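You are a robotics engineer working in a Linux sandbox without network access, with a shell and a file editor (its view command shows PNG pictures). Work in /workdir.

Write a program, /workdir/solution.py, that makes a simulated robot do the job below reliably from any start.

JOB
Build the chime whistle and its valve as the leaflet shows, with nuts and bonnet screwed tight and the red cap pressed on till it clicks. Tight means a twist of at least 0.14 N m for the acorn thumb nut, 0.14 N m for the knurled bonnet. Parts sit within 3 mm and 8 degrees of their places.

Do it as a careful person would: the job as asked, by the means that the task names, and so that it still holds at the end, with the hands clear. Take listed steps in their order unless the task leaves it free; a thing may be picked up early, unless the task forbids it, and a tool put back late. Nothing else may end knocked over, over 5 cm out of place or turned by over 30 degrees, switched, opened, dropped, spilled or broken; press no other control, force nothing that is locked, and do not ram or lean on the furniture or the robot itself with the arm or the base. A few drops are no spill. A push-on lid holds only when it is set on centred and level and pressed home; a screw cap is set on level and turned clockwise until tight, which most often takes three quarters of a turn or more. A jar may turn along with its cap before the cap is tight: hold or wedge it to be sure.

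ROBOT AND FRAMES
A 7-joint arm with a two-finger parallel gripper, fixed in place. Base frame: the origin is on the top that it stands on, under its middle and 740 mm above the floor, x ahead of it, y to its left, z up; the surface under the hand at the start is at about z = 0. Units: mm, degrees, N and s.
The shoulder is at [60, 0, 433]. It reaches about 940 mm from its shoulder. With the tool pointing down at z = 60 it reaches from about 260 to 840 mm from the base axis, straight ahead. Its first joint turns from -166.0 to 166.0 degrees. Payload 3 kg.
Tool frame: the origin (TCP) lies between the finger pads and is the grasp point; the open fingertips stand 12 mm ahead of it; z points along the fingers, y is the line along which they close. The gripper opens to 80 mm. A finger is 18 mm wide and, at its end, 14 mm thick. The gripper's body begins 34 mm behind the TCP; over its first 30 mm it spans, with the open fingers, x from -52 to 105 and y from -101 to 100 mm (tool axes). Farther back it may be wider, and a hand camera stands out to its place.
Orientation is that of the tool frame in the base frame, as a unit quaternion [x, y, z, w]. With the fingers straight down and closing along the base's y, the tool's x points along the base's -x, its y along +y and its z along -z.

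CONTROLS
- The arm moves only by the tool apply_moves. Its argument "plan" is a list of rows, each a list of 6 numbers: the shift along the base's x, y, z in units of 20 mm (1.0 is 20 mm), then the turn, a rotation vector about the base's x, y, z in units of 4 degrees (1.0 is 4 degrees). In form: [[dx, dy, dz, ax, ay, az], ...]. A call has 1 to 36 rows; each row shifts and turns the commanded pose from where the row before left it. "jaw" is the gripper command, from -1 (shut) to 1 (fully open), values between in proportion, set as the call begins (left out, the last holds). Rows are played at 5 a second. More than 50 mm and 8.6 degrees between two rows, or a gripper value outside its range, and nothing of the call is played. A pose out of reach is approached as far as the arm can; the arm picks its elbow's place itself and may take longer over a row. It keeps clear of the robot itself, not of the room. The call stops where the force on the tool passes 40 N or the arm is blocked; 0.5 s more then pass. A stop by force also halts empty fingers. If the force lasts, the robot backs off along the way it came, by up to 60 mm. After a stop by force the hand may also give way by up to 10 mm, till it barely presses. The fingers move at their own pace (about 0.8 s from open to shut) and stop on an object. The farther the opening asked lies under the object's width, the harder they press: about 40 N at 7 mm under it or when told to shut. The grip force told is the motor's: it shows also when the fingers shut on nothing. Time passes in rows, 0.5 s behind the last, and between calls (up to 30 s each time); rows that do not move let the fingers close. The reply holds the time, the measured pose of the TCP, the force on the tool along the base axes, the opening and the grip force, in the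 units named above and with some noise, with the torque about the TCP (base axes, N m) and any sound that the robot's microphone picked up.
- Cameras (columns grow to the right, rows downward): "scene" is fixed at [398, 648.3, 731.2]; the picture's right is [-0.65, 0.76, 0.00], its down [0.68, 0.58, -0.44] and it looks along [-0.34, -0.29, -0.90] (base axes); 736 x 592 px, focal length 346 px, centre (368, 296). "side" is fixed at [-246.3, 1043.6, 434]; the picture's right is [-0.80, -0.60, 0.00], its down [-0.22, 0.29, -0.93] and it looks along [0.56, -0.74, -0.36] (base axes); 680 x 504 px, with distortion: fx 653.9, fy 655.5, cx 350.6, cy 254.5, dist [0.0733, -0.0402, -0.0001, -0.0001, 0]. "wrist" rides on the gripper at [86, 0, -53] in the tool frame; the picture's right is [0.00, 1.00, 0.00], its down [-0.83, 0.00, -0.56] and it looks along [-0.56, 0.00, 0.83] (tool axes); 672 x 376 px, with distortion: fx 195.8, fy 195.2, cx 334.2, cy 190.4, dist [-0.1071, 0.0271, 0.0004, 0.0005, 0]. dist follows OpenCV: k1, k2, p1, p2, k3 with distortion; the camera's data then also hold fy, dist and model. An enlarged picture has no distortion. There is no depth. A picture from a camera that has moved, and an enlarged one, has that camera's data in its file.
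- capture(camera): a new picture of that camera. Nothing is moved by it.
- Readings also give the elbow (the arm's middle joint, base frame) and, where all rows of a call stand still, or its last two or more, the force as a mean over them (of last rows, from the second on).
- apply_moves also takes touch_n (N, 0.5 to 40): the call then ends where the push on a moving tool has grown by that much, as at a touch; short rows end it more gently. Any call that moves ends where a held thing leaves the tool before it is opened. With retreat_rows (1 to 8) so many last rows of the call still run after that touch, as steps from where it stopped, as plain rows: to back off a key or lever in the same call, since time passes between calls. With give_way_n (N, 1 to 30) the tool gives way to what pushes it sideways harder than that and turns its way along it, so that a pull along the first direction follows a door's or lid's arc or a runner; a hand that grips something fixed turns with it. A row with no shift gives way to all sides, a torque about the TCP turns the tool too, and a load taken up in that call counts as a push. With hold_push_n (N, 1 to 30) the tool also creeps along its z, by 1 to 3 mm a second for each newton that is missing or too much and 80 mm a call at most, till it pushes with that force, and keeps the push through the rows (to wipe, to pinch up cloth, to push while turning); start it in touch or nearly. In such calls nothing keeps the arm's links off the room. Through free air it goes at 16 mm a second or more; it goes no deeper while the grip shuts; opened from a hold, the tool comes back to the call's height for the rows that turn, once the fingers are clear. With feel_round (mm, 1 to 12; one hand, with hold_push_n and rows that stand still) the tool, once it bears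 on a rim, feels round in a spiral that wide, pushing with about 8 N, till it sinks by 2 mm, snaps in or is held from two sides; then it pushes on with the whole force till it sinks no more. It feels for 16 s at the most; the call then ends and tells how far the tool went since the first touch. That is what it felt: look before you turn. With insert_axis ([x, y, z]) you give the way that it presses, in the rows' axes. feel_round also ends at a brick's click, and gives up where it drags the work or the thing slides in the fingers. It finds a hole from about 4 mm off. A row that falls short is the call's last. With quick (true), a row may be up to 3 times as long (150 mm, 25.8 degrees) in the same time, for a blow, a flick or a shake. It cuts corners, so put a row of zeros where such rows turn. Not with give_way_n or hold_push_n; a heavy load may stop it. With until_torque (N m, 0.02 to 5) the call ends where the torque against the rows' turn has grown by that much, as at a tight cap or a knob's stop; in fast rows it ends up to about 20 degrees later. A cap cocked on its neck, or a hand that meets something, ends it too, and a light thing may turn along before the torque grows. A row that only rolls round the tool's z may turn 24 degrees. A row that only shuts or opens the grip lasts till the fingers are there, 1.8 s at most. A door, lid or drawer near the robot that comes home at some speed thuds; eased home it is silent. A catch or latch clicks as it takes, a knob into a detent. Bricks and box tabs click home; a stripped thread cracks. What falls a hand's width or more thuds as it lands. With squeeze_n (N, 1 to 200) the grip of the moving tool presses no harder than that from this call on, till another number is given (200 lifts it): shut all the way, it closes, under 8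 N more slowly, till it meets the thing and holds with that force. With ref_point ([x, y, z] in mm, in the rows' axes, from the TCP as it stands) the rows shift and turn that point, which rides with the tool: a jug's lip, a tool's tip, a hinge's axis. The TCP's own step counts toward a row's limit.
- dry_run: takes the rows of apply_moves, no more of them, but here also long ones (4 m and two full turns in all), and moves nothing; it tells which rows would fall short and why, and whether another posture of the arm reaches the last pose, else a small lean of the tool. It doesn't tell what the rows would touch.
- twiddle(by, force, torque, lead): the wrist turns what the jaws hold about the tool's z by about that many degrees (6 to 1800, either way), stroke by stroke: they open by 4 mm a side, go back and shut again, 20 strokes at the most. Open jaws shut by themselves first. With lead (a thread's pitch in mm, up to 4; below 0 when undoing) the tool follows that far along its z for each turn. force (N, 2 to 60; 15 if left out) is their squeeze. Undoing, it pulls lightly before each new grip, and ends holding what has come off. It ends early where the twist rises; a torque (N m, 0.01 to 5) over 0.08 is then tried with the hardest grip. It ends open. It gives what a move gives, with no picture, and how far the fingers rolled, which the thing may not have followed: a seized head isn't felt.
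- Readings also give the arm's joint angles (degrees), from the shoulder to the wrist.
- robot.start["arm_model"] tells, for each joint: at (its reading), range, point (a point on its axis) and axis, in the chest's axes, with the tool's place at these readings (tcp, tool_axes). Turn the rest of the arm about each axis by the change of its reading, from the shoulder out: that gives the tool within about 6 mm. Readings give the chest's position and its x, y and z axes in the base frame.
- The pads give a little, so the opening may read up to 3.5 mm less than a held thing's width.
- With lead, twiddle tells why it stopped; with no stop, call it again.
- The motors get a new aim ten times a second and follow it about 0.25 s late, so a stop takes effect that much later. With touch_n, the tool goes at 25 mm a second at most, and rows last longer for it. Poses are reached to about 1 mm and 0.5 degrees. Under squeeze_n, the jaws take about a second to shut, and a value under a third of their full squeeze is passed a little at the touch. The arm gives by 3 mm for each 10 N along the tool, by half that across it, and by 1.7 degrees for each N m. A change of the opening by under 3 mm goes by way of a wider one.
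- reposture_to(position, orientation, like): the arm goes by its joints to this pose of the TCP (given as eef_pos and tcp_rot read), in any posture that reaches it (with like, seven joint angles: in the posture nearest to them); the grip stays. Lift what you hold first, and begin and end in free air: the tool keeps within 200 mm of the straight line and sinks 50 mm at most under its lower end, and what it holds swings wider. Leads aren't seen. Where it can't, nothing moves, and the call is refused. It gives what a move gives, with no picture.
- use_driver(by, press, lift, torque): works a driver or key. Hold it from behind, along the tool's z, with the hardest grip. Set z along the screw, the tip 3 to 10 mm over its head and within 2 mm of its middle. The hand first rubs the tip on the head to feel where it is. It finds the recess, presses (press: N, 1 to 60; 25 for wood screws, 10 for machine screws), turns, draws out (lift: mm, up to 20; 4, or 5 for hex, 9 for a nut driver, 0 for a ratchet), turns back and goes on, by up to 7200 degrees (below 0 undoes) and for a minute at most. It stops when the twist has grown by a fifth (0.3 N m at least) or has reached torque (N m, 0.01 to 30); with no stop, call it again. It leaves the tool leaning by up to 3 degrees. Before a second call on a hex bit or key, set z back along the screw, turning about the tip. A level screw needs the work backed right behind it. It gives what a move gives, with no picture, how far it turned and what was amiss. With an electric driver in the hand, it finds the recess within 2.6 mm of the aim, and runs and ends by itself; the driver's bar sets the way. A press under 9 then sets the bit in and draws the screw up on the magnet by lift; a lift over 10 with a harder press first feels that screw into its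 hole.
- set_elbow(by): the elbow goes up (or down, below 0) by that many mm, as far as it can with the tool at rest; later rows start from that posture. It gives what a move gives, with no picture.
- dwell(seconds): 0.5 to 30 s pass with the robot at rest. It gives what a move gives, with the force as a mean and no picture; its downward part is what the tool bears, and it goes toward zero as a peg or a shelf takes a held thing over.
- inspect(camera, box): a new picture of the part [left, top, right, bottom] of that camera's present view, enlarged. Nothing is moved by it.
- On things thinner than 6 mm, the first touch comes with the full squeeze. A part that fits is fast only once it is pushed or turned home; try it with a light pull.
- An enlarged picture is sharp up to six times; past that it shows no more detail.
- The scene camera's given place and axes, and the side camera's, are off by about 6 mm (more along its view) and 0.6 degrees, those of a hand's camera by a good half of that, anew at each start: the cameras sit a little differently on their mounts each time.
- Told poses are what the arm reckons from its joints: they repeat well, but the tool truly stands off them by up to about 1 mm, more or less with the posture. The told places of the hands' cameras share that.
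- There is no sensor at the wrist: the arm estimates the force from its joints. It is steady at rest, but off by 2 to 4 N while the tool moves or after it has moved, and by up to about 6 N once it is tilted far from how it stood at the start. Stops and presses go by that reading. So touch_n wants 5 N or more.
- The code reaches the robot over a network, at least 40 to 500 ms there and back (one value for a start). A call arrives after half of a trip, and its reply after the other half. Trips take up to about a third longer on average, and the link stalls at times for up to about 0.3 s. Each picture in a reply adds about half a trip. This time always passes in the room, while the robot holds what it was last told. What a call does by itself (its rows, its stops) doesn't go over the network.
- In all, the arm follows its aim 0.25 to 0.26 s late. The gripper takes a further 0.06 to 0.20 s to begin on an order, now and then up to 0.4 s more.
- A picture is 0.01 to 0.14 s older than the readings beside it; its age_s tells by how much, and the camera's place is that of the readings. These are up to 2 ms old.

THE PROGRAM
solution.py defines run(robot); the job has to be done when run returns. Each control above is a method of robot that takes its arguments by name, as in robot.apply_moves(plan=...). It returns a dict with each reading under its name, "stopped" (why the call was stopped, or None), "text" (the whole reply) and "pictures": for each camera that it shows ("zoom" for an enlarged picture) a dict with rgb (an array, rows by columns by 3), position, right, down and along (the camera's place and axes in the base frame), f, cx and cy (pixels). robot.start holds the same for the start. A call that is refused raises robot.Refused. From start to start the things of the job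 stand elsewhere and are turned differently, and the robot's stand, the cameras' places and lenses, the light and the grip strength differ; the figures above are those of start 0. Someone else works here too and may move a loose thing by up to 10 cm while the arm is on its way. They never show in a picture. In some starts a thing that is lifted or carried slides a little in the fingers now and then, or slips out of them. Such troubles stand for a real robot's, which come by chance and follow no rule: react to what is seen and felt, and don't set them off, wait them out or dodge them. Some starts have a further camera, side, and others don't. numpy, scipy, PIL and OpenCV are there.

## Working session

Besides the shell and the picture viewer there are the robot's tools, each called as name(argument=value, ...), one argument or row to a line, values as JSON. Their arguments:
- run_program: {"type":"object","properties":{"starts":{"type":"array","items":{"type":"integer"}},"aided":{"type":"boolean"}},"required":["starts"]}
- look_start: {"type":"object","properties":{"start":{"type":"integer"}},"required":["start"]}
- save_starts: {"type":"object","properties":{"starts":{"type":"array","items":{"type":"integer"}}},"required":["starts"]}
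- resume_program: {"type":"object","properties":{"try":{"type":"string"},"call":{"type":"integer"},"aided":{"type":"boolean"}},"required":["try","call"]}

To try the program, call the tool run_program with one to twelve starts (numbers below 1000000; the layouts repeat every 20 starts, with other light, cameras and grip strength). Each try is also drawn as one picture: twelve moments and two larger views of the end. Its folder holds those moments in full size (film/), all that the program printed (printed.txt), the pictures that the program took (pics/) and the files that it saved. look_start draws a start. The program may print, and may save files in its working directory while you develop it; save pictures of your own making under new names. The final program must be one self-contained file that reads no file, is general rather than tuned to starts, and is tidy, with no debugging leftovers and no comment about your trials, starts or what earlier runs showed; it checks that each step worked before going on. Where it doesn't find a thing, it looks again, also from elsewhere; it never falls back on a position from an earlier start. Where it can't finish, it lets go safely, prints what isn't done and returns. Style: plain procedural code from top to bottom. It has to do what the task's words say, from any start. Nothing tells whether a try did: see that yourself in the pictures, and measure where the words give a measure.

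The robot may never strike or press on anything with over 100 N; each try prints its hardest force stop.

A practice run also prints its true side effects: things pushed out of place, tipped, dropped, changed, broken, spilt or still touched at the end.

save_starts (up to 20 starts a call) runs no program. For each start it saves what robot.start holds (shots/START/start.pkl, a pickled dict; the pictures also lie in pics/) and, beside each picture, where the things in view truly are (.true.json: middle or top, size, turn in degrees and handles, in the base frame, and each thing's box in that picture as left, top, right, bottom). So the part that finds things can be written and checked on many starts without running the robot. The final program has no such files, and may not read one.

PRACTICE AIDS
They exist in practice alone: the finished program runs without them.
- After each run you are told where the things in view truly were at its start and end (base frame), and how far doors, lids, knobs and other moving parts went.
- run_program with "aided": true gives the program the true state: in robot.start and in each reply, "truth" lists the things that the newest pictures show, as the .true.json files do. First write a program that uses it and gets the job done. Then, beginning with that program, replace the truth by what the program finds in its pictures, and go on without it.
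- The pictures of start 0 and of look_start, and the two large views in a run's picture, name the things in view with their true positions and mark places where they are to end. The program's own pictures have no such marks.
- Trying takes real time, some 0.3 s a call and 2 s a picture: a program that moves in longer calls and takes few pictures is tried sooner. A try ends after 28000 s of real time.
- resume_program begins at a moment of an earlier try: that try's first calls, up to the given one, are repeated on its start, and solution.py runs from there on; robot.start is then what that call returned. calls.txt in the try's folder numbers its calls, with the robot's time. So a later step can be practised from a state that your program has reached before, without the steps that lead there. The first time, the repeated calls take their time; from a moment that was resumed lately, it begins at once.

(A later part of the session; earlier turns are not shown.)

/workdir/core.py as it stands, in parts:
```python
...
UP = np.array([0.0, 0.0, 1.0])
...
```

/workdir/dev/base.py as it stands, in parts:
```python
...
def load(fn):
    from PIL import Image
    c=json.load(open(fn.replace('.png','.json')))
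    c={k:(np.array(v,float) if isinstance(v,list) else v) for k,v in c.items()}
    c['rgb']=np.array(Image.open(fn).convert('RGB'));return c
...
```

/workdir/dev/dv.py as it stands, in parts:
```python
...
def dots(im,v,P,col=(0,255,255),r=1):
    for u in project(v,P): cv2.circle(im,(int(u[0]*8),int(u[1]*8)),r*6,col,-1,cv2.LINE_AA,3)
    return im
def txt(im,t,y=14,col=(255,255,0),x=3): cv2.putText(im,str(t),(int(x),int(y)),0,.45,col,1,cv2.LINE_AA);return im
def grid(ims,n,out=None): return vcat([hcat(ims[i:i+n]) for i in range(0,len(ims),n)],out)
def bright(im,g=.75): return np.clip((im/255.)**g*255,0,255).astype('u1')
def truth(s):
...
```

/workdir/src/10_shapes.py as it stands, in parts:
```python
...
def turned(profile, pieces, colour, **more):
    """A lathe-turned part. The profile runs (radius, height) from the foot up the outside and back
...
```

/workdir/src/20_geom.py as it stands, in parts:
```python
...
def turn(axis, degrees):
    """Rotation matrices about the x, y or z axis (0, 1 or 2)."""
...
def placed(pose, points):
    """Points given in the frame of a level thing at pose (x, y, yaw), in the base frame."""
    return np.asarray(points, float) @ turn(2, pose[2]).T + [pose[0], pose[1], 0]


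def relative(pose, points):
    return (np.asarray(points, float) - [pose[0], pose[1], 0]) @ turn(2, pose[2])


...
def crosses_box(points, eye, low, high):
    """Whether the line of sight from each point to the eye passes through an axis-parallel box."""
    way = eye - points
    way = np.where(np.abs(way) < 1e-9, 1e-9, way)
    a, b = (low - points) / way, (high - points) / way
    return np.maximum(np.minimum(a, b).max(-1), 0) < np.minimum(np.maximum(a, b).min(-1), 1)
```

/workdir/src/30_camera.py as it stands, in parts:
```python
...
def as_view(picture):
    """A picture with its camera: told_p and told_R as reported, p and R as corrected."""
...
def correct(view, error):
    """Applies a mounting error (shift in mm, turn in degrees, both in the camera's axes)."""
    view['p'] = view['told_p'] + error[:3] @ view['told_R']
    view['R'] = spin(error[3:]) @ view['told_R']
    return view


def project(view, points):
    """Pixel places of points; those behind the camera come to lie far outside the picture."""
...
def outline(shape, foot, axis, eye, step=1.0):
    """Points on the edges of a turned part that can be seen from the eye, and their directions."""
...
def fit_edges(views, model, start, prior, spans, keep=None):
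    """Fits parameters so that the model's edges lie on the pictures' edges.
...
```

View /workdir/start0/pics/000_scene.png

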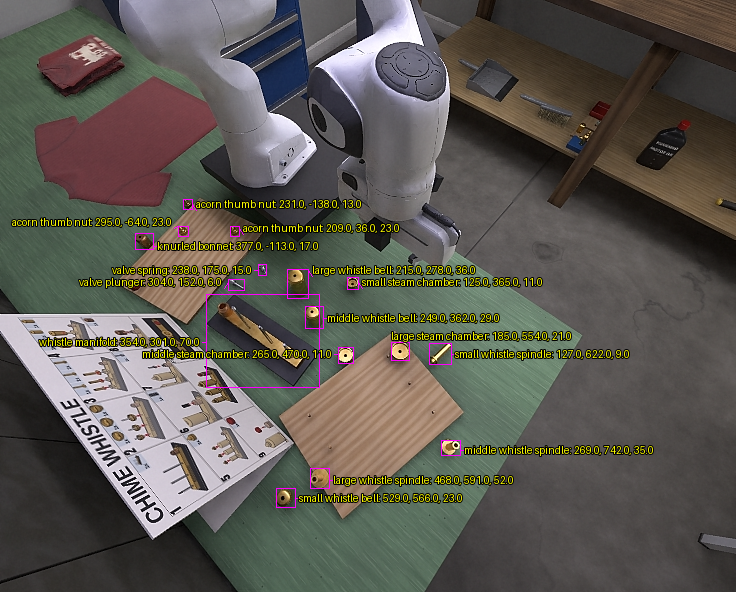

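```bash
cd /workdir; cat dev/rect.py | head -40; cat dev/t1.py; python3 - <<'E'
import sys; sys.path.insert(0,'dev')
from dv import *
L=pickle.load(open('runs/005_start0/log.pkl','rb'))
ims=[bright(p['rgb']) for p in L if p['tag'] in('man','manz')]
print([(p['tag'],round(p['f'])) for p in L if p['tag'] in('man','manz')])
grid(ims[:8],2,'/tmp/a.png');grid(ims[8:],2,'/tmp/b.png')
print([t for t in truth(0) if 'manif' in t['name']])
E
```

```text
import sys; sys.path.insert(0,'/workdir/dev')
from base import *
def rect(pic,O,ax,rr,h0,h1,S=10):
    ax=np.array(ax,float);O=np.array(O,float)
    v=O-pic['position'];e=np.cross(v,ax);e/=np.linalg.norm(e)
    r,h=np.meshgrid(np.arange(-rr,rr,1/S),np.arange(h1,h0,-1/S))
    u=project(pic,O+r[...,None]*e+h[...,None]*ax).astype('f4')-.5
    im=cv2.remap(pic['rgb'],u[...,0],u[...,1],cv2.INTER_CUBIC)
    im=np.clip((im/255.)**.7*255,0,255).astype('u1'); g=im.copy()
    for x in range(-rr//5*5,rr,5):
        cv2.line(g,(int((x+rr)*S),0),(int((x+rr)*S),9999),(255,255,255),1); cv2.putText(im,str(x),(int((x+rr)*S),12),0,.4,(0,255,255));cv2.putText(g,str(x),(int((x+rr)*S),12),0,.4,(0,255,255))
    for y in range(h0//5*5,h1,5):
        cv2.line(g,(0,int((h1-y)*S)),(9999,int((h1-y)*S)),(255,255,255),1); cv2.putText(im,str(y),(0,int((h1-y)*S)),0,.4,(0,255,255));cv2.putText(g,str(y),(0,int((h1-y)*S)),0,.4,(0,255,255))
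    return cv2.addWeighted(im,.7,g,.3,0)
def hcat(ims,out=None):
    H=max(i.shape[0] for i in ims)
    o=np.hstack([np.pad(i,((0,H-i.shape[0]),(0,4),(0,0))) for i in ims])
    if out: cv2.imwrite(out,o[...,::-1])
    return o
def vcat(ims,out=None):
    W=max(i.shape[1] for i in ims)
    o=np.vstack([np.pad(i,((0,4),(0,W-i.shape[1]),(0,0))) for i in ims])
    if out: cv2.imwrite(out,o[...,::-1])
    return o
if __name__=='__main__':
    L=lambda n:load(f'/workdir/runs/004_start0/pics/{n:03d}_zoom.png')
    d=np.array([-1.5,0,0])
    a=hcat([rect(L(1),[125,365,0]+d,UP,20,-8,32),rect(L(4),[265,470,0]+d,UP,22,-8,32),rect(L(7),[185,554,10]+d,UP,24,-8,32),rect(L(12),[295,-64,10]+d,UP,16,-8,32)])
    b=hcat([rect(L(6),[249,362,0]+d,UP,22,-6,68),rect(L(5),[269,742,0]+d,UP,20,-6,76),rect(L(15),[377,-113,0]+d,UP,18,-6,42),rect(L(10),[238,175,0]+d,UP,12,-6,42),rect(L(16),[364,219,0]+d,UP,20,20,76)])
    vcat([a,b],'/workdir/pics/a.png')
from dv import *
L=lambda n,r='004_start0':as_view(load(f'/workdir/runs/{r}/pics/{n:03d}_zoom.png'))
ims=[]
cases=[(L(1),'small chamber',[125,365,0],UP),(L(4),'middle chamber',[265,470,0],UP),(L(7),'large chamber',[185,554,10],UP),(L(12),'nut',[295,-64,10],UP),(L(6),'middle bell',[249,362,0],UP),(L(5),'middle spindle',[269,742,0],UP),
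(L(22),'small chamber',[125,365,0],UP),(L(47),'middle bell',[249,362,0],UP),(L(62),'bonnet',[377,-113,0],UP),
(L(52),'plunger',[304,152,6],None),(L(27),'small spindle',[127,622,9],None),(L(3,'004_start16'),'nut',[171,-342,8],None)]
for v,n,c,ax in cases:
    sh=SHAPES[n];best=None
    for az in ([0] if ax is not None else range(0,360,15)):
        a=UP if ax is not None else pointing(az,sh['rest']);foot=np.array(c,float)-(0 if ax is not None else a*sh['height']/2)
        foot=foot+best_shift(v,*outline(sh,foot,a,v['p']),8);F=frame_about(a)
        po=lambda x,foot=foot,F=F:(foot+x[:3]-F@[np.radians(x[3])*10,np.radians(x[4])*10,0],unit(F@[np.radians(x[3]),np.radians(x[4]),1]))
        t=time.time();x,s,e=fit_edges([v],part_model(sh,po),np.zeros(5),[4,4,4]+([.01,.01] if ax is not None else [8,8]),[1.5,1,.6,.4,.25,.2]);t=time.time()-t
        if best is None or s>best[0]:best=(s,po(x),e,t)
    s,(f,a),e,t=best;print(n,round(s,2),f,a,e,round(t,2))
    ims.append(txt(dots(bright(v['rgb']),v,outline(sh,f,a,v['p'])[0]),n))
grid(ims,3,'/workdir/pics/a.png')
[('man', 567), ('manz', 912), ('man', 555), ('manz', 844), ('man', 497), ('manz', 1774), ('man', 335), ('manz', 1093), ('man', 325), ('manz', 999), ('man', 333), ('manz', 877), ('man', 352), ('manz', 1774), ('man', 623), ('manz', 973)]
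[{'name': 'manifold', 'centre': array([354., 301.,  70.]), 'size': [250.0, 90.0, 140.0], 'yaw': -83.0, 'tilt': 0, 'foot_top_z': [0.0, 140.0], 'box': [262, 203, 393, 329]}]
```

View /tmp/a.png

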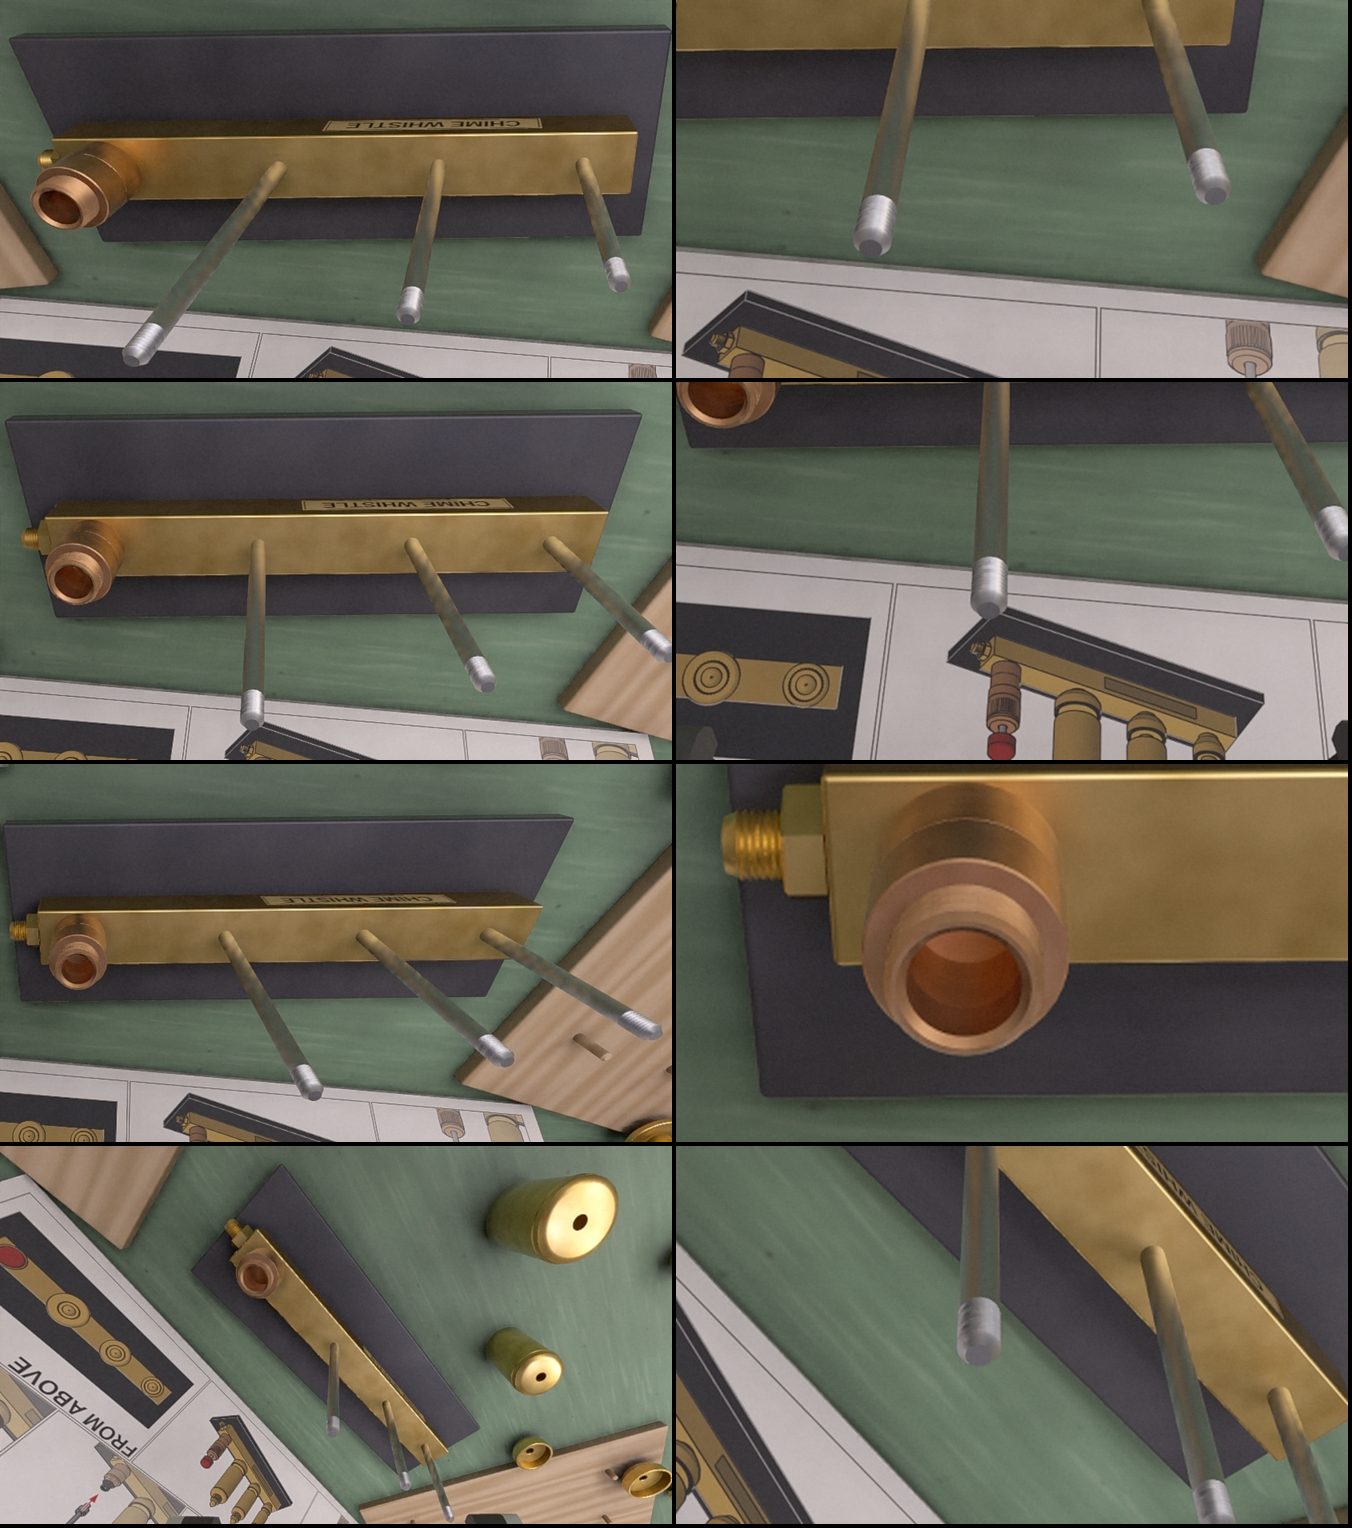

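```bash
cd /workdir; cat > dev/t2.py <<'E'
from dv import *
L=[p for p in pickle.load(open('/workdir/runs/005_start0/log.pkl','rb')) if p['tag'] in('man','manz')]
V=[as_view(p) for p in L]
def box_edges(low, high, eye, step):
    low, high = np.array(low, float), np.array(high, float)
    points, tangents = [], []
    for k in range(3):
        i, j = (k + 1) % 3, (k + 2) % 3
        n=max(2,int((high[k]-low[k])/step))
        for a, sees_a in ((low[i], eye[i] < low[i]), (high[i], eye[i] > high[i])):
            for b, sees_b in ((low[j], eye[j] < low[j]), (high[j], eye[j] > high[j])):
                if sees_a or sees_b:
                    line = np.zeros((n, 3))
                    line[:, k], line[:, i], line[:, j] = low[k]+(np.arange(n)+.5)/n*(high[k]-low[k]), a, b
                    points.append(line); tangents.append(np.tile(np.eye(3)[k], (n, 1)))
    return np.vstack(points), np.vstack(tangents)
names='x y yaw z m0 m1 m2 m3 m4 m5 px0 px1 py0 py1 pz bx0 bx1 by0 by1 bz s0 s1 s2 t0 t1 t2 vx vs vt'.split()
x0=np.array([354,301,-83,0, 0,0,0,0,0,0, -125,115,-45,45,10, -107,107,-12,12,32, -88,-34,25,113,126,140,89,58,67.])
stud=turned([(0,-70),(3,-70),(3,-2),(1.6,0),(0,0)]+np.array([0,70]),[(0,70,3)],'steel')
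body=turned([(0,0),(12,0),(12,24),(0,24)],[(0,24,12)],'c')
neck=turned([(6.7,0),(9,0),(9,7),(8,9),(6.7,9)],[(0,9,12)],'c')
def edges(x,eye):
    d=dict(zip(names,x)); P=[];T=[];G=[]
    lo=[(d['px0'],d['py0'],0),(d['bx0'],d['by0'],d['pz'])];hi=[(d['px1'],d['py1'],d['pz']),(d['bx1'],d['by1'],d['bz'])]
    for k in range(2):
        p,t=box_edges(lo[k],hi[k],eye,4); m=p[:,2]>lo[k][2]+.01; p,t=p[m],t[m]
        P.append(p);T.append(t);G.append((k,(p-lo[k])/(np.array(hi[k])-lo[k])))
    for k,(s,f) in enumerate([(stud,(d['s%d'%k],0,d['t%d'%k]-70)) for k in range(3)]+[(body,(d['vx'],0,d['vs']-24)),(neck,(d['vx'],0,d['vt']-9))]):
        p,t=outline(s,np.array(f),UP,eye,.8); m=(p[:,2]>f[2]+.01)&((k>2)|(p[:,2]>f[2]+58)|(np.arange(len(p))%8<2)); p,t=p[m],t[m]
        P.append(p);T.append(t);G.append((k+2,p-f))
    return P,T,G
def build(x,G):
    d=dict(zip(names,x))
    lo=np.array([(d['px0'],d['py0'],0),(d['bx0'],d['by0'],d['pz'])]);hi=np.array([(d['px1'],d['py1'],d['pz']),(d['bx1'],d['by1'],d['bz'])])
    F=[(d['s%d'%k],0,d['t%d'%k]-70) for k in range(3)]+[(d['vx'],0,d['vs']-24),(d['vx'],0,d['vt']-9)]
    return np.vstack([lo[k]+g*(hi[k]-lo[k]) if k<2 else g+F[k-2] for k,g in G])
def model(v,x):
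    correct(v,x[4:10]); eye=relative(x,v['p'])-[0,0,x[3]]
    P,T,G=edges(x,eye);P=np.vstack(P);T=np.vstack(T);d=dict(zip(names,x))
    m=~crosses_box(P,eye,np.array([d['bx0'],d['by0'],0])+.5,np.array([d['bx1'],d['by1'],d['bz']])-.5)
    m&=~(crosses_box(P,eye,np.array([d['vx']-11,-11,30]),np.array([d['vx']+11,11,64]))&(P[:,2]<33))
    def rep(o): return project(correct(dict(v),o[4:10]),placed(o,build(o,G)[m])+[0,0,o[3]])
    return placed(x,P[m])+[0,0,x[3]],T[m]@turn(2,x[2]).T,rep
if __name__=='__main__':
  pr=np.array([3,3,1,1, 3,3,3,.4,.4,.4]+[.01]*19)
  x,s,e=fit_edges(V,model,x0,pr,[4,3,2,2,1.5]);print(x[:10],s)
  pr=np.array([3,3,1,3, 3,3,3,.4,.4,.4]+[3]*19);pr[names.index('t2')]=.01;pr[names.index('s0')]=.01
  for it in range(2):
    x,s,e=fit_edges(V,model,x,pr,[2,1.5,1,1,.7,.5,.4,.3,.25]);print(s)
  for n,a,b in zip(names,x,e):print(n,round(a,2),round(b,2),end=' | ')
  pickle.dump(x,open('/tmp/x.pkl','wb'))
  ims=[dots(bright(v['rgb']),v,model(v,x)[0]) for v in V]
  grid([ims[i] for i in (0,1,5,7,8,9,12,13)],2,'/tmp/a.png')
E
cd dev; time python3 t2.py
```

```text
[354.79 300.62 -82.83  -0.75  -0.54   3.73  -5.62  -0.73   0.06  -0.43] 0.7800041031232214
0.6535076833578131
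0.653542055127876
x 354.05 0.02 | y 304.86 0.06 | yaw -82.88 0.02 | z 1.28 2.07 | m0 -0.76 0.08 | m1 2.09 1.17 | m2 -9.87 1.71 | m3 -0.03 0.04 | m4 0.02 0.02 | m5 -0.42 0.02 | px0 -120.38 0.16 | px1 116.42 0.19 | py0 -44.53 0.07 | py1 44.63 0.09 | pz 11.71 0.24 | bx0 -107.75 0.2 | bx1 113.29 0.22 | by0 -13.07 0.06 | by1 13.36 0.07 | bz 31.77 0.21 | s0 -88.0 0.01 | s1 -32.1 0.07 | s2 29.88 0.07 | t0 113.02 0.19 | t1 126.34 0.15 | t2 140.0 0.01 | vx 95.9 0.08 | vs 56.49 0.17 | vt 65.92 0.16 | 
real	0m6.369s
user	0m6.360s
sys	0m0.184s
```

View /tmp/a.png

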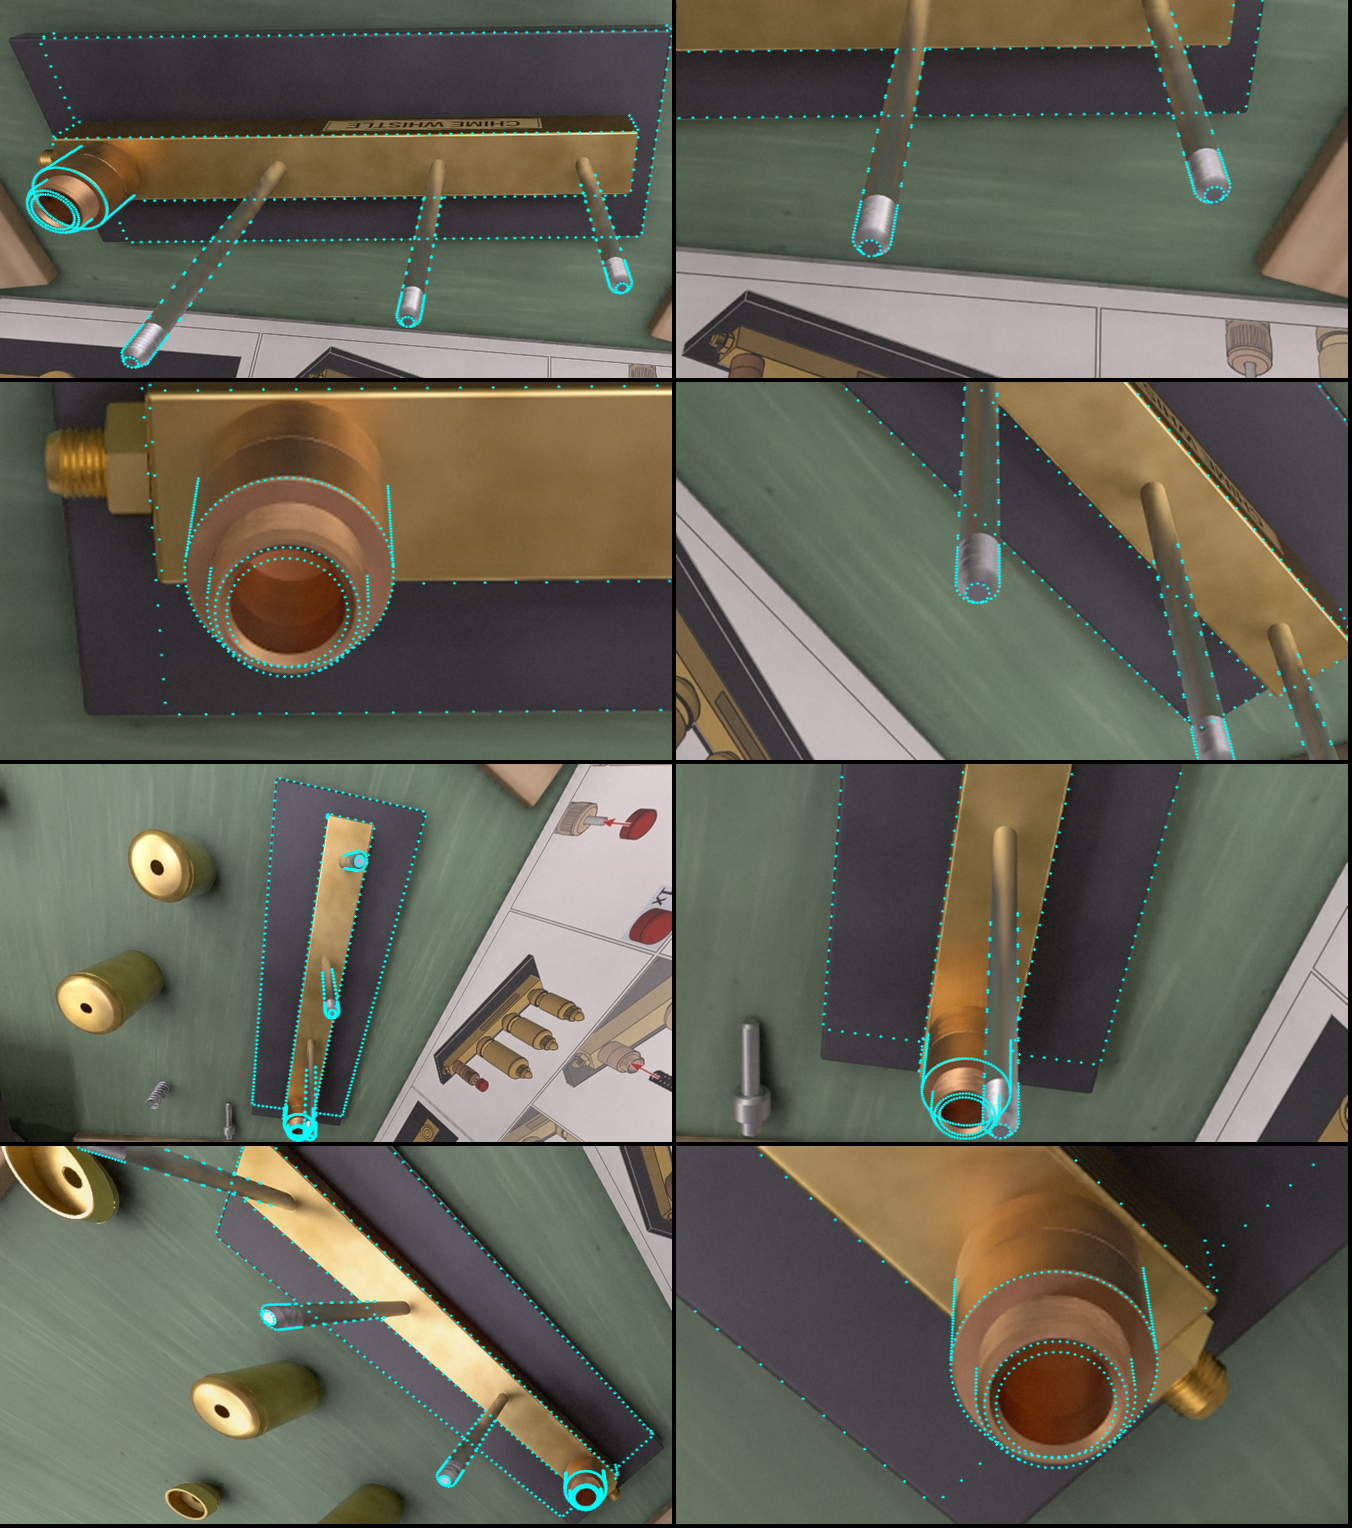

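```bash
cd /workdir/dev; python3 - <<'E'
import re
s=open('t2.py').read()
s=s.replace("vx vs vt'","vx vs vt fs'").replace("-125,115,-45,45,10, -107,107,-12,12,32, -88,-34,25,113,126,140,89,58,67.]","-125,125,-45,45,12, -112,109,-13,13,32, -92.5,-36.5,25.4,113,126,140,91.4,56.5,66.,0]")
s=s.replace("[354,301,-83,0, 0,0,0,0,0,0,","[354.4,300.6,-82.9,0, -.7,2,-9,0,0,-.4,")
s=s.replace("V=[as_view(p) for p in L]","V=[as_view(p) for p in L]\nfor v in V:v['f0']=v['f'].copy()\ndef cor(v,x):\n    v['f']=v['f0']*(1+x[-1]/100);return correct(v,x[4:10])")
s=s.replace("correct(v,x[4:10]); eye","cor(v,x); eye").replace("correct(dict(v),o[4:10])","cor(dict(v),o)")
s=s.replace("[.01]*19","[.01]*20").replace("[3]*19);pr[names.index('t2')]=.01;pr[names.index('s0')]=.01","[3]*20);pr[3]=.01;pr[names.index('t2')]=.01;pr[names.index('px0')]=.01;pr[-1]=float(sys.argv[1])")
s=s.replace("[4,3,2,2,1.5]","[2,1.5,1]").replace("[2,1.5,1,1,.7,.5,.4,.3,.25]","[1,.7,.5,.4,.3,.25]")
open('t2.py','w').write(s)
E
python3 t2.py 1; echo; python3 t2.py .001
```

```text
[354.68 300.51 -82.88   0.05  -0.55   1.31  -9.2    0.03   0.07  -0.4 ] 0.8564379280975649
0.6645023426484747
0.6643623445288301
x 354.62 0.03 | y 300.33 0.15 | yaw -82.88 0.02 | z 0.05 0.01 | m0 -0.76 0.08 | m1 1.47 0.12 | m2 -8.88 0.24 | m3 -0.06 0.04 | m4 0.02 0.02 | m5 -0.42 0.02 | px0 -125.0 0.01 | px1 123.98 0.24 | py0 -44.54 0.07 | py1 44.62 0.08 | pz 11.62 0.23 | bx0 -112.36 0.22 | bx1 108.74 0.27 | by0 -13.07 0.06 | by1 13.36 0.07 | bz 31.69 0.2 | s0 -92.58 0.16 | s1 -36.67 0.15 | s2 25.31 0.16 | t0 113.02 0.19 | t1 126.34 0.15 | t2 140.0 0.01 | vx 91.34 0.16 | vs 56.46 0.17 | vt 65.88 0.16 | fs 0.02 0.14 | 
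[354.68 300.51 -82.88   0.05  -0.55   1.31  -9.2    0.03   0.07  -0.4 ] 0.8564379280975649
0.6644121138198413
0.6641868347193123
x 354.62 0.03 | y 300.33 0.15 | yaw -82.88 0.02 | z 0.05 0.01 | m0 -0.75 0.08 | m1 1.46 0.12 | m2 -8.85 0.11 | m3 -0.06 0.04 | m4 0.02 0.02 | m5 -0.42 0.02 | px0 -125.0 0.01 | px1 123.99 0.24 | py0 -44.55 0.07 | py1 44.62 0.08 | pz 11.63 0.23 | bx0 -112.36 0.22 | bx1 108.74 0.27 | by0 -13.07 0.06 | by1 13.36 0.07 | bz 31.69 0.2 | s0 -92.58 0.16 | s1 -36.67 0.15 | s2 25.31 0.15 | t0 113.03 0.19 | t1 126.35 0.15 | t2 140.0 0.01 | vx 91.34 0.16 | vs 56.47 0.17 | vt 65.88 0.16 | fs -0.0 0.0 | 
```

View /tmp/a.png

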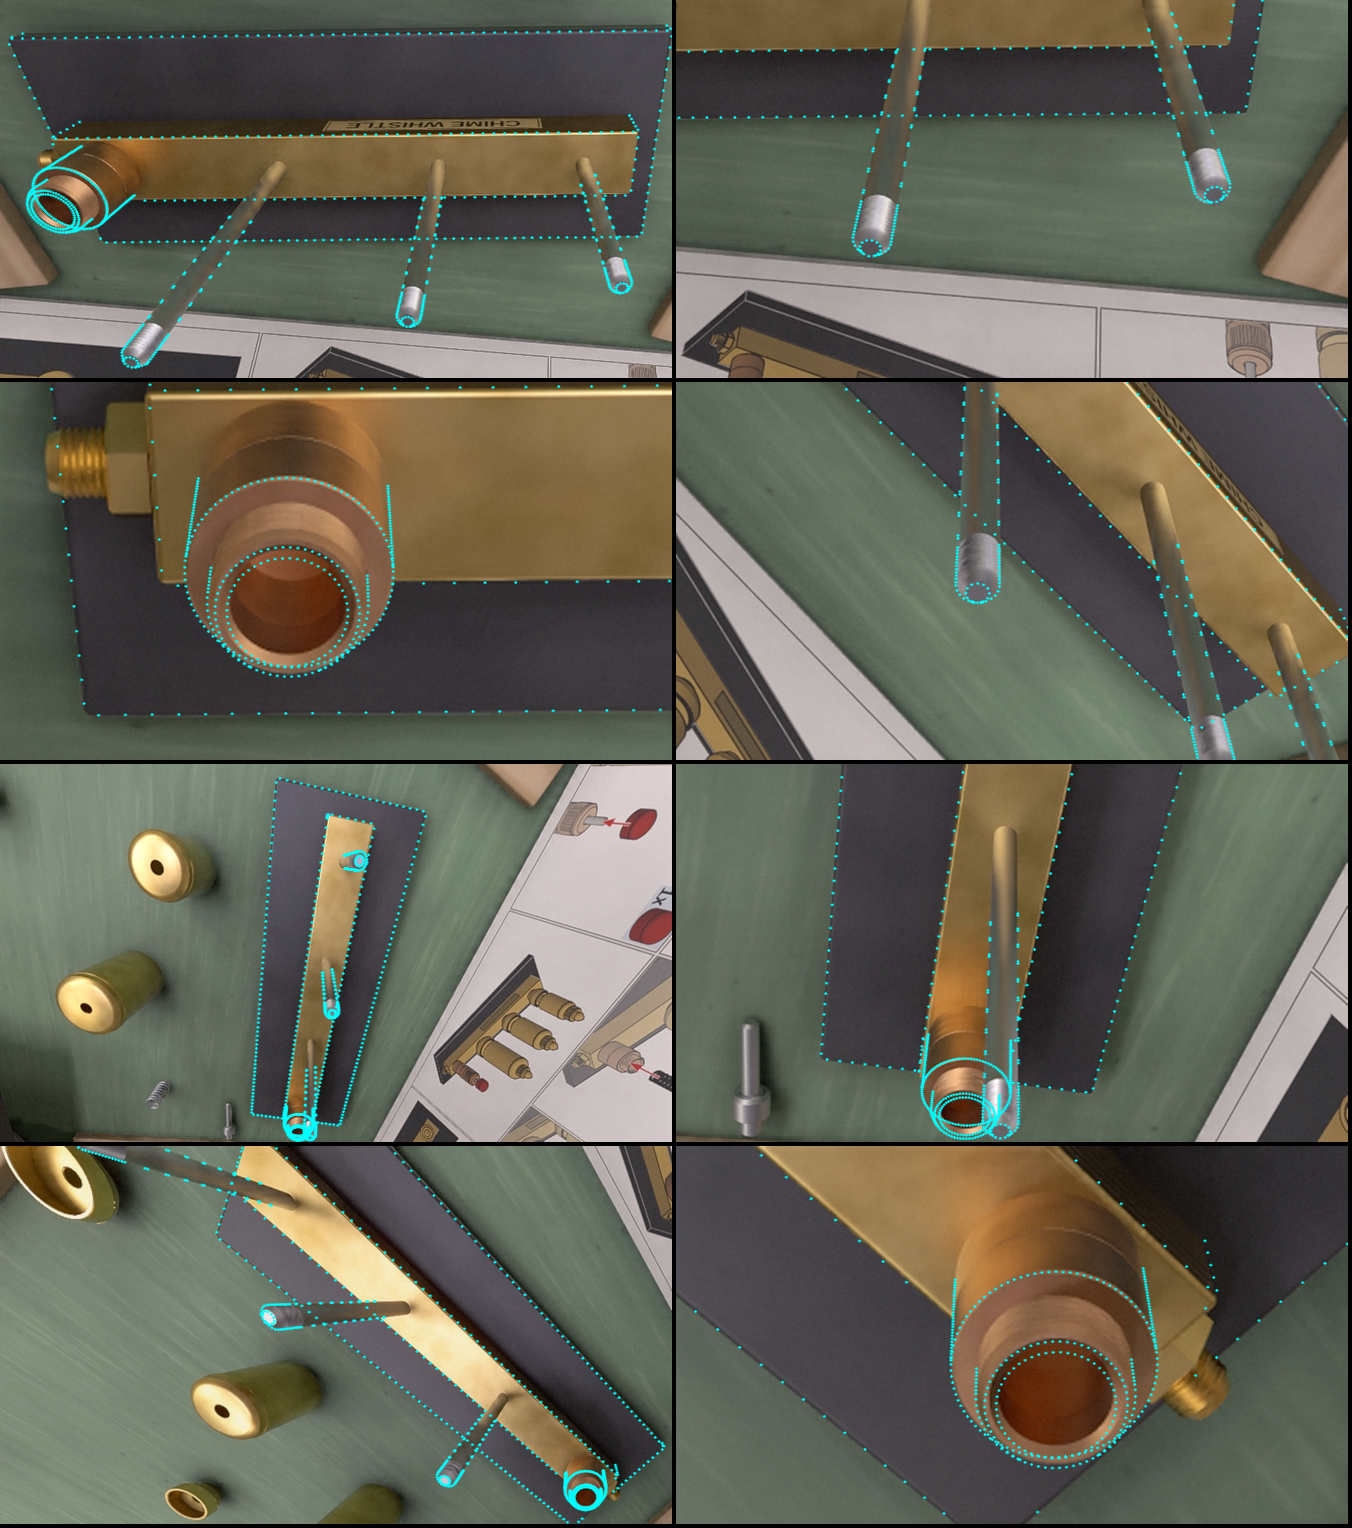

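```bash
cd /workdir; python3 - <<'E'
import sys; sys.path.insert(0,'dev')
from dv import *
for s in (1,5,10,12,14,15,19):
    T=truth(s); print(s, [(t['name'][:1]+t['name'].split()[-1][:4],int(np.hypot(t['centre'][0]-60,t['centre'][1]))) for t in T], [(t['centre'],t['yaw']) for t in T if t['name']=='manifold'])
ims=[]
for s in (10,12,14,19):
    ims.append(txt(np.ascontiguousarray(pickle.load(open(f'shots/{s}/start.pkl','rb'))['pictures']['scene']['rgb']).copy(),s))
grid(ims,2,'/tmp/a.png')
E
sed -n 1,60p dev/base.py; head -c 1500 runs/005_start0/calls.txt
```

```text
1 [('mmani', 337), ('scham', 306), ('sspin', 395), ('sbell', 644), ('mcham', 651), ('mspin', 581), ('mbell', 493), ('lcham', 523), ('lspin', 421), ('lbell', 254), ('sspri', 122), ('pplun', 248), ('nnut', 216), ('nnut', 413), ('nnut', 394), ('bbonn', 456)] [(array([384., -93.,  70.]), -134.0)]
5 [('mmani', 462), ('scham', 625), ('sspin', 794), ('sbell', 830), ('mcham', 334), ('mspin', 765), ('mbell', 645), ('lcham', 803), ('lspin', 465), ('lbell', 598), ('sspri', 343), ('pplun', 469), ('nnut', 410), ('nnut', 283), ('nnut', 301), ('bbonn', 225)] [(array([ 405., -308.,   70.]), -180.0)]
10 [('mmani', 327), ('scham', 686), ('sspin', 691), ('sbell', 555), ('mcham', 655), ('mspin', 749), ('mbell', 727), ('lcham', 399), ('lspin', 712), ('lbell', 474), ('sspri', 283), ('pplun', 273), ('nnut', 203), ('nnut', 234), ('nnut', 381), ('bbonn', 284)] [(array([383.,  56.,  70.]), 139.0)]
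12 [('mmani', 365), ('scham', 763), ('sspin', 585), ('sbell', 760), ('mcham', 636), ('mspin', 606), ('mbell', 706), ('lcham', 799), ('lspin', 709), ('lbell', 406), ('sspri', 472), ('pplun', 408), ('nnut', 296), ('nnut', 476), ('nnut', 399), ('bbonn', 363)] [(array([424.,  34.,  70.]), 137.0)]
14 [('mmani', 403), ('scham', 775), ('sspin', 780), ('sbell', 822), ('mcham', 789), ('mspin', 557), ('mbell', 709), ('lcham', 409), ('lspin', 797), ('lbell', 741), ('sspri', 415), ('pplun', 327), ('nnut', 410), ('nnut', 413), ('nnut', 339), ('bbonn', 255)] [(array([330., 300.,  70.]), -90.0)]
15 [('mmani', 359), ('scham', 491), ('sspin', 593), ('sbell', 509), ('mcham', 352), ('mspin', 420), ('mbell', 781), ('lcham', 532), ('lspin', 722), ('lbell', 226), ('sspri', 208), ('pplun', 247), ('nnut', 312), ('nnut', 185), ('nnut', 362), ('bbonn', 356)] [(array([419.,   1.,  70.]), 45.0)]
19 [('mmani', 404), ('scham', 502), ('sspin', 750), ('sbell', 667), ('mcham', 645), ('mspin', 774), ('mbell', 827), ('lcham', 519), ('lspin', 837), ('lbell', 302), ('sspri', 327), ('pplun', 250), ('nnut', 303), ('nnut', 204), ('nnut', 356), ('bbonn', 199)] [(array([237., 364.,  70.]), -180.0)]
import numpy as np, cv2, time, json
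from scipy.spatial.transform import Rotation as Rot
UP=np.array([0,0,1.])
def rotz(d): return Rot.from_euler('z',d,degrees=True).as_matrix()
def tool_rot(az,tilt=0.):
    """az: direction of tool +x (camera side); tilt>0 raises the camera side"""
    return rotz(az)@Rot.from_euler('y',-tilt,degrees=True).as_matrix()@np.diag([1.,-1,-1])
def pose(r): return np.array(r['eef_pos']),Rot.from_quat(r['tcp_rot']).as_matrix()
def project(pic,P):
    P=np.asarray(P,float); C=np.array([pic['right'],pic['down'],pic['along']]); q=(P-pic['position'])@C.T
    x=q[...,0]/q[...,2];y=q[...,1]/q[...,2]
    if 'dist' in pic:
        k1,k2,p1,p2,k3=pic['dist'];r2=x*x+y*y;g=1+k1*r2+k2*r2*r2+k3*r2**3
        x,y=x*g+2*p1*x*y+p2*(r2+2*x*x),y*g+p1*(r2+2*y*y)+2*p2*x*y
    return np.stack([pic['f']*x+pic['cx'],pic.get('fy',pic['f'])*y+pic['cy']],-1)
def wristcam(r,start):
    p0,R0=pose(start);w=start['pictures']['wrist'];p,R=pose(r);D=R@R0.T
    c=dict(w);c['position']=p+D@(w['position']-p0)
    for k in('right','down','along'):c[k]=D@w[k]
    return c
def line(robot,r,p,R,step=40,astep=8,**kw):
    p0,R0=pose(r);d=np.asarray(p)-p0;w=Rot.from_matrix(R@R0.T).as_rotvec(degrees=True)
    n=int(max(1,np.ceil(np.linalg.norm(d)/step),np.ceil(np.linalg.norm(w)/astep)))
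    return robot.apply_moves(plan=[list(d/n/20)+list(w/n/4)]*n,**kw)
def load(fn):
    from PIL import Image
    c=json.load(open(fn.replace('.png','.json')))
    c={k:(np.array(v,float) if isinstance(v,list) else v) for k,v in c.items()}
    c['rgb']=np.array(Image.open(fn).convert('RGB'));return c
def rays(pic,uv):
    uv=np.asarray(uv,float);x=(uv[...,0]-pic['cx'])/pic['f'];y=(uv[...,1]-pic['cy'])/pic.get('fy',pic['f'])
    if 'dist' in pic:
        k1,k2,p1,p2,k3=pic['dist'];xd,yd=x,y
        for _ in range(30):
            r2=x*x+y*y;g=1+k1*r2+k2*r2*r2
            x=x+.7*((xd-2*p1*x*y-p2*(r2+2*x*x))/g-x);y=y+.7*((yd-p1*(r2+2*y*y)-2*p2*x*y)/g-y)
    d=x[...,None]*pic['right']+y[...,None]*pic['down']+pic['along'];return d/np.linalg.norm(d,axis=-1,keepdims=True)
def tri(obs):
    A=np.zeros((3,3));b=np.zeros(3)
    for p,uv in obs:
        d=rays(p,uv);M=np.eye(3)-np.outer(d,d);A+=M;b+=M@p['position']
    return np.linalg.solve(A,b)
def onz(p,uv,z=0):
    d=rays(p,uv);return p['position']+d*((z-p['position'][2])/d[...,2])[...,None]
import pickle
def shot(s): return pickle.load(open(f'/workdir/shots/{s}/start.pkl','rb'))
1 4.0 s reposture_to
2 4.1 s capture
3 4.4 s inspect
4 4.7 s inspect
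5 5.0 s inspect
6 5.2 s inspect
7 10.5 s reposture_to
8 10.6 s capture
9 11.0 s inspect
10 11.2 s inspect
11 11.5 s inspect
12 11.8 s inspect
13 13.7 s reposture_to
14 13.9 s capture
15 14.2 s inspect
16 14.4 s inspect
17 14.7 s inspect
18 15.0 s inspect
19 20.2 s reposture_to
20 20.4 s capture
21 20.6 s inspect
22 20.9 s inspect
23 21.2 s inspect
24 21.4 s inspect
25 23.5 s reposture_to
26 23.7 s capture
27 24.0 s inspect
28 24.2 s inspect
29 24.5 s inspect
30 24.8 s inspect
31 30.0 s reposture_to
32 30.1 s capture
33 30.4 s inspect
34 30.7 s inspect
35 30.9 s inspect
36 31.2 s inspect
37 33.1 s reposture_to
38 33.3 s capture
39 33.6 s inspect
40 33.8 s inspect
41 34.1 s inspect
42 34.4 s inspect
43 39.6 s reposture_to
44 39.7 s capture
45 40.0 s inspect
46 40.3 s inspect
47 40.6 s inspect
48 40.8 s inspect
49 42.9 s reposture_to
50 43.1 s inspect
51 43.3 s inspect
52 44.6 s reposture_to
53 44.8 s inspect
54 45.0 s inspect
55 46.2 s reposture_to
56 46.4 s inspect
57 46.7 s inspect
58 48.6 s reposture_to
59 48.7 s inspect
60 49.0 s inspect
61 53.0 s reposture_to
62 53.2 s inspect
63 53.5 s inspect
64 55.6 s reposture_to
65 55.8 s inspect
66 56.0 s inspect
67 64.2 s reposture_to
68 64.4 s inspect
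69 64.7 s inspect
70 67.0 s reposture_to
71 67.2 s inspect
72 67.4 s inspect
73 70.7 s reposture_to
74 70.8 s inspect
75 71.1 s inspect
76 74.2 s reposture_to
77 74.4 s inspect
78 74.6 s inspect
79 77.2 s reposture_t
```

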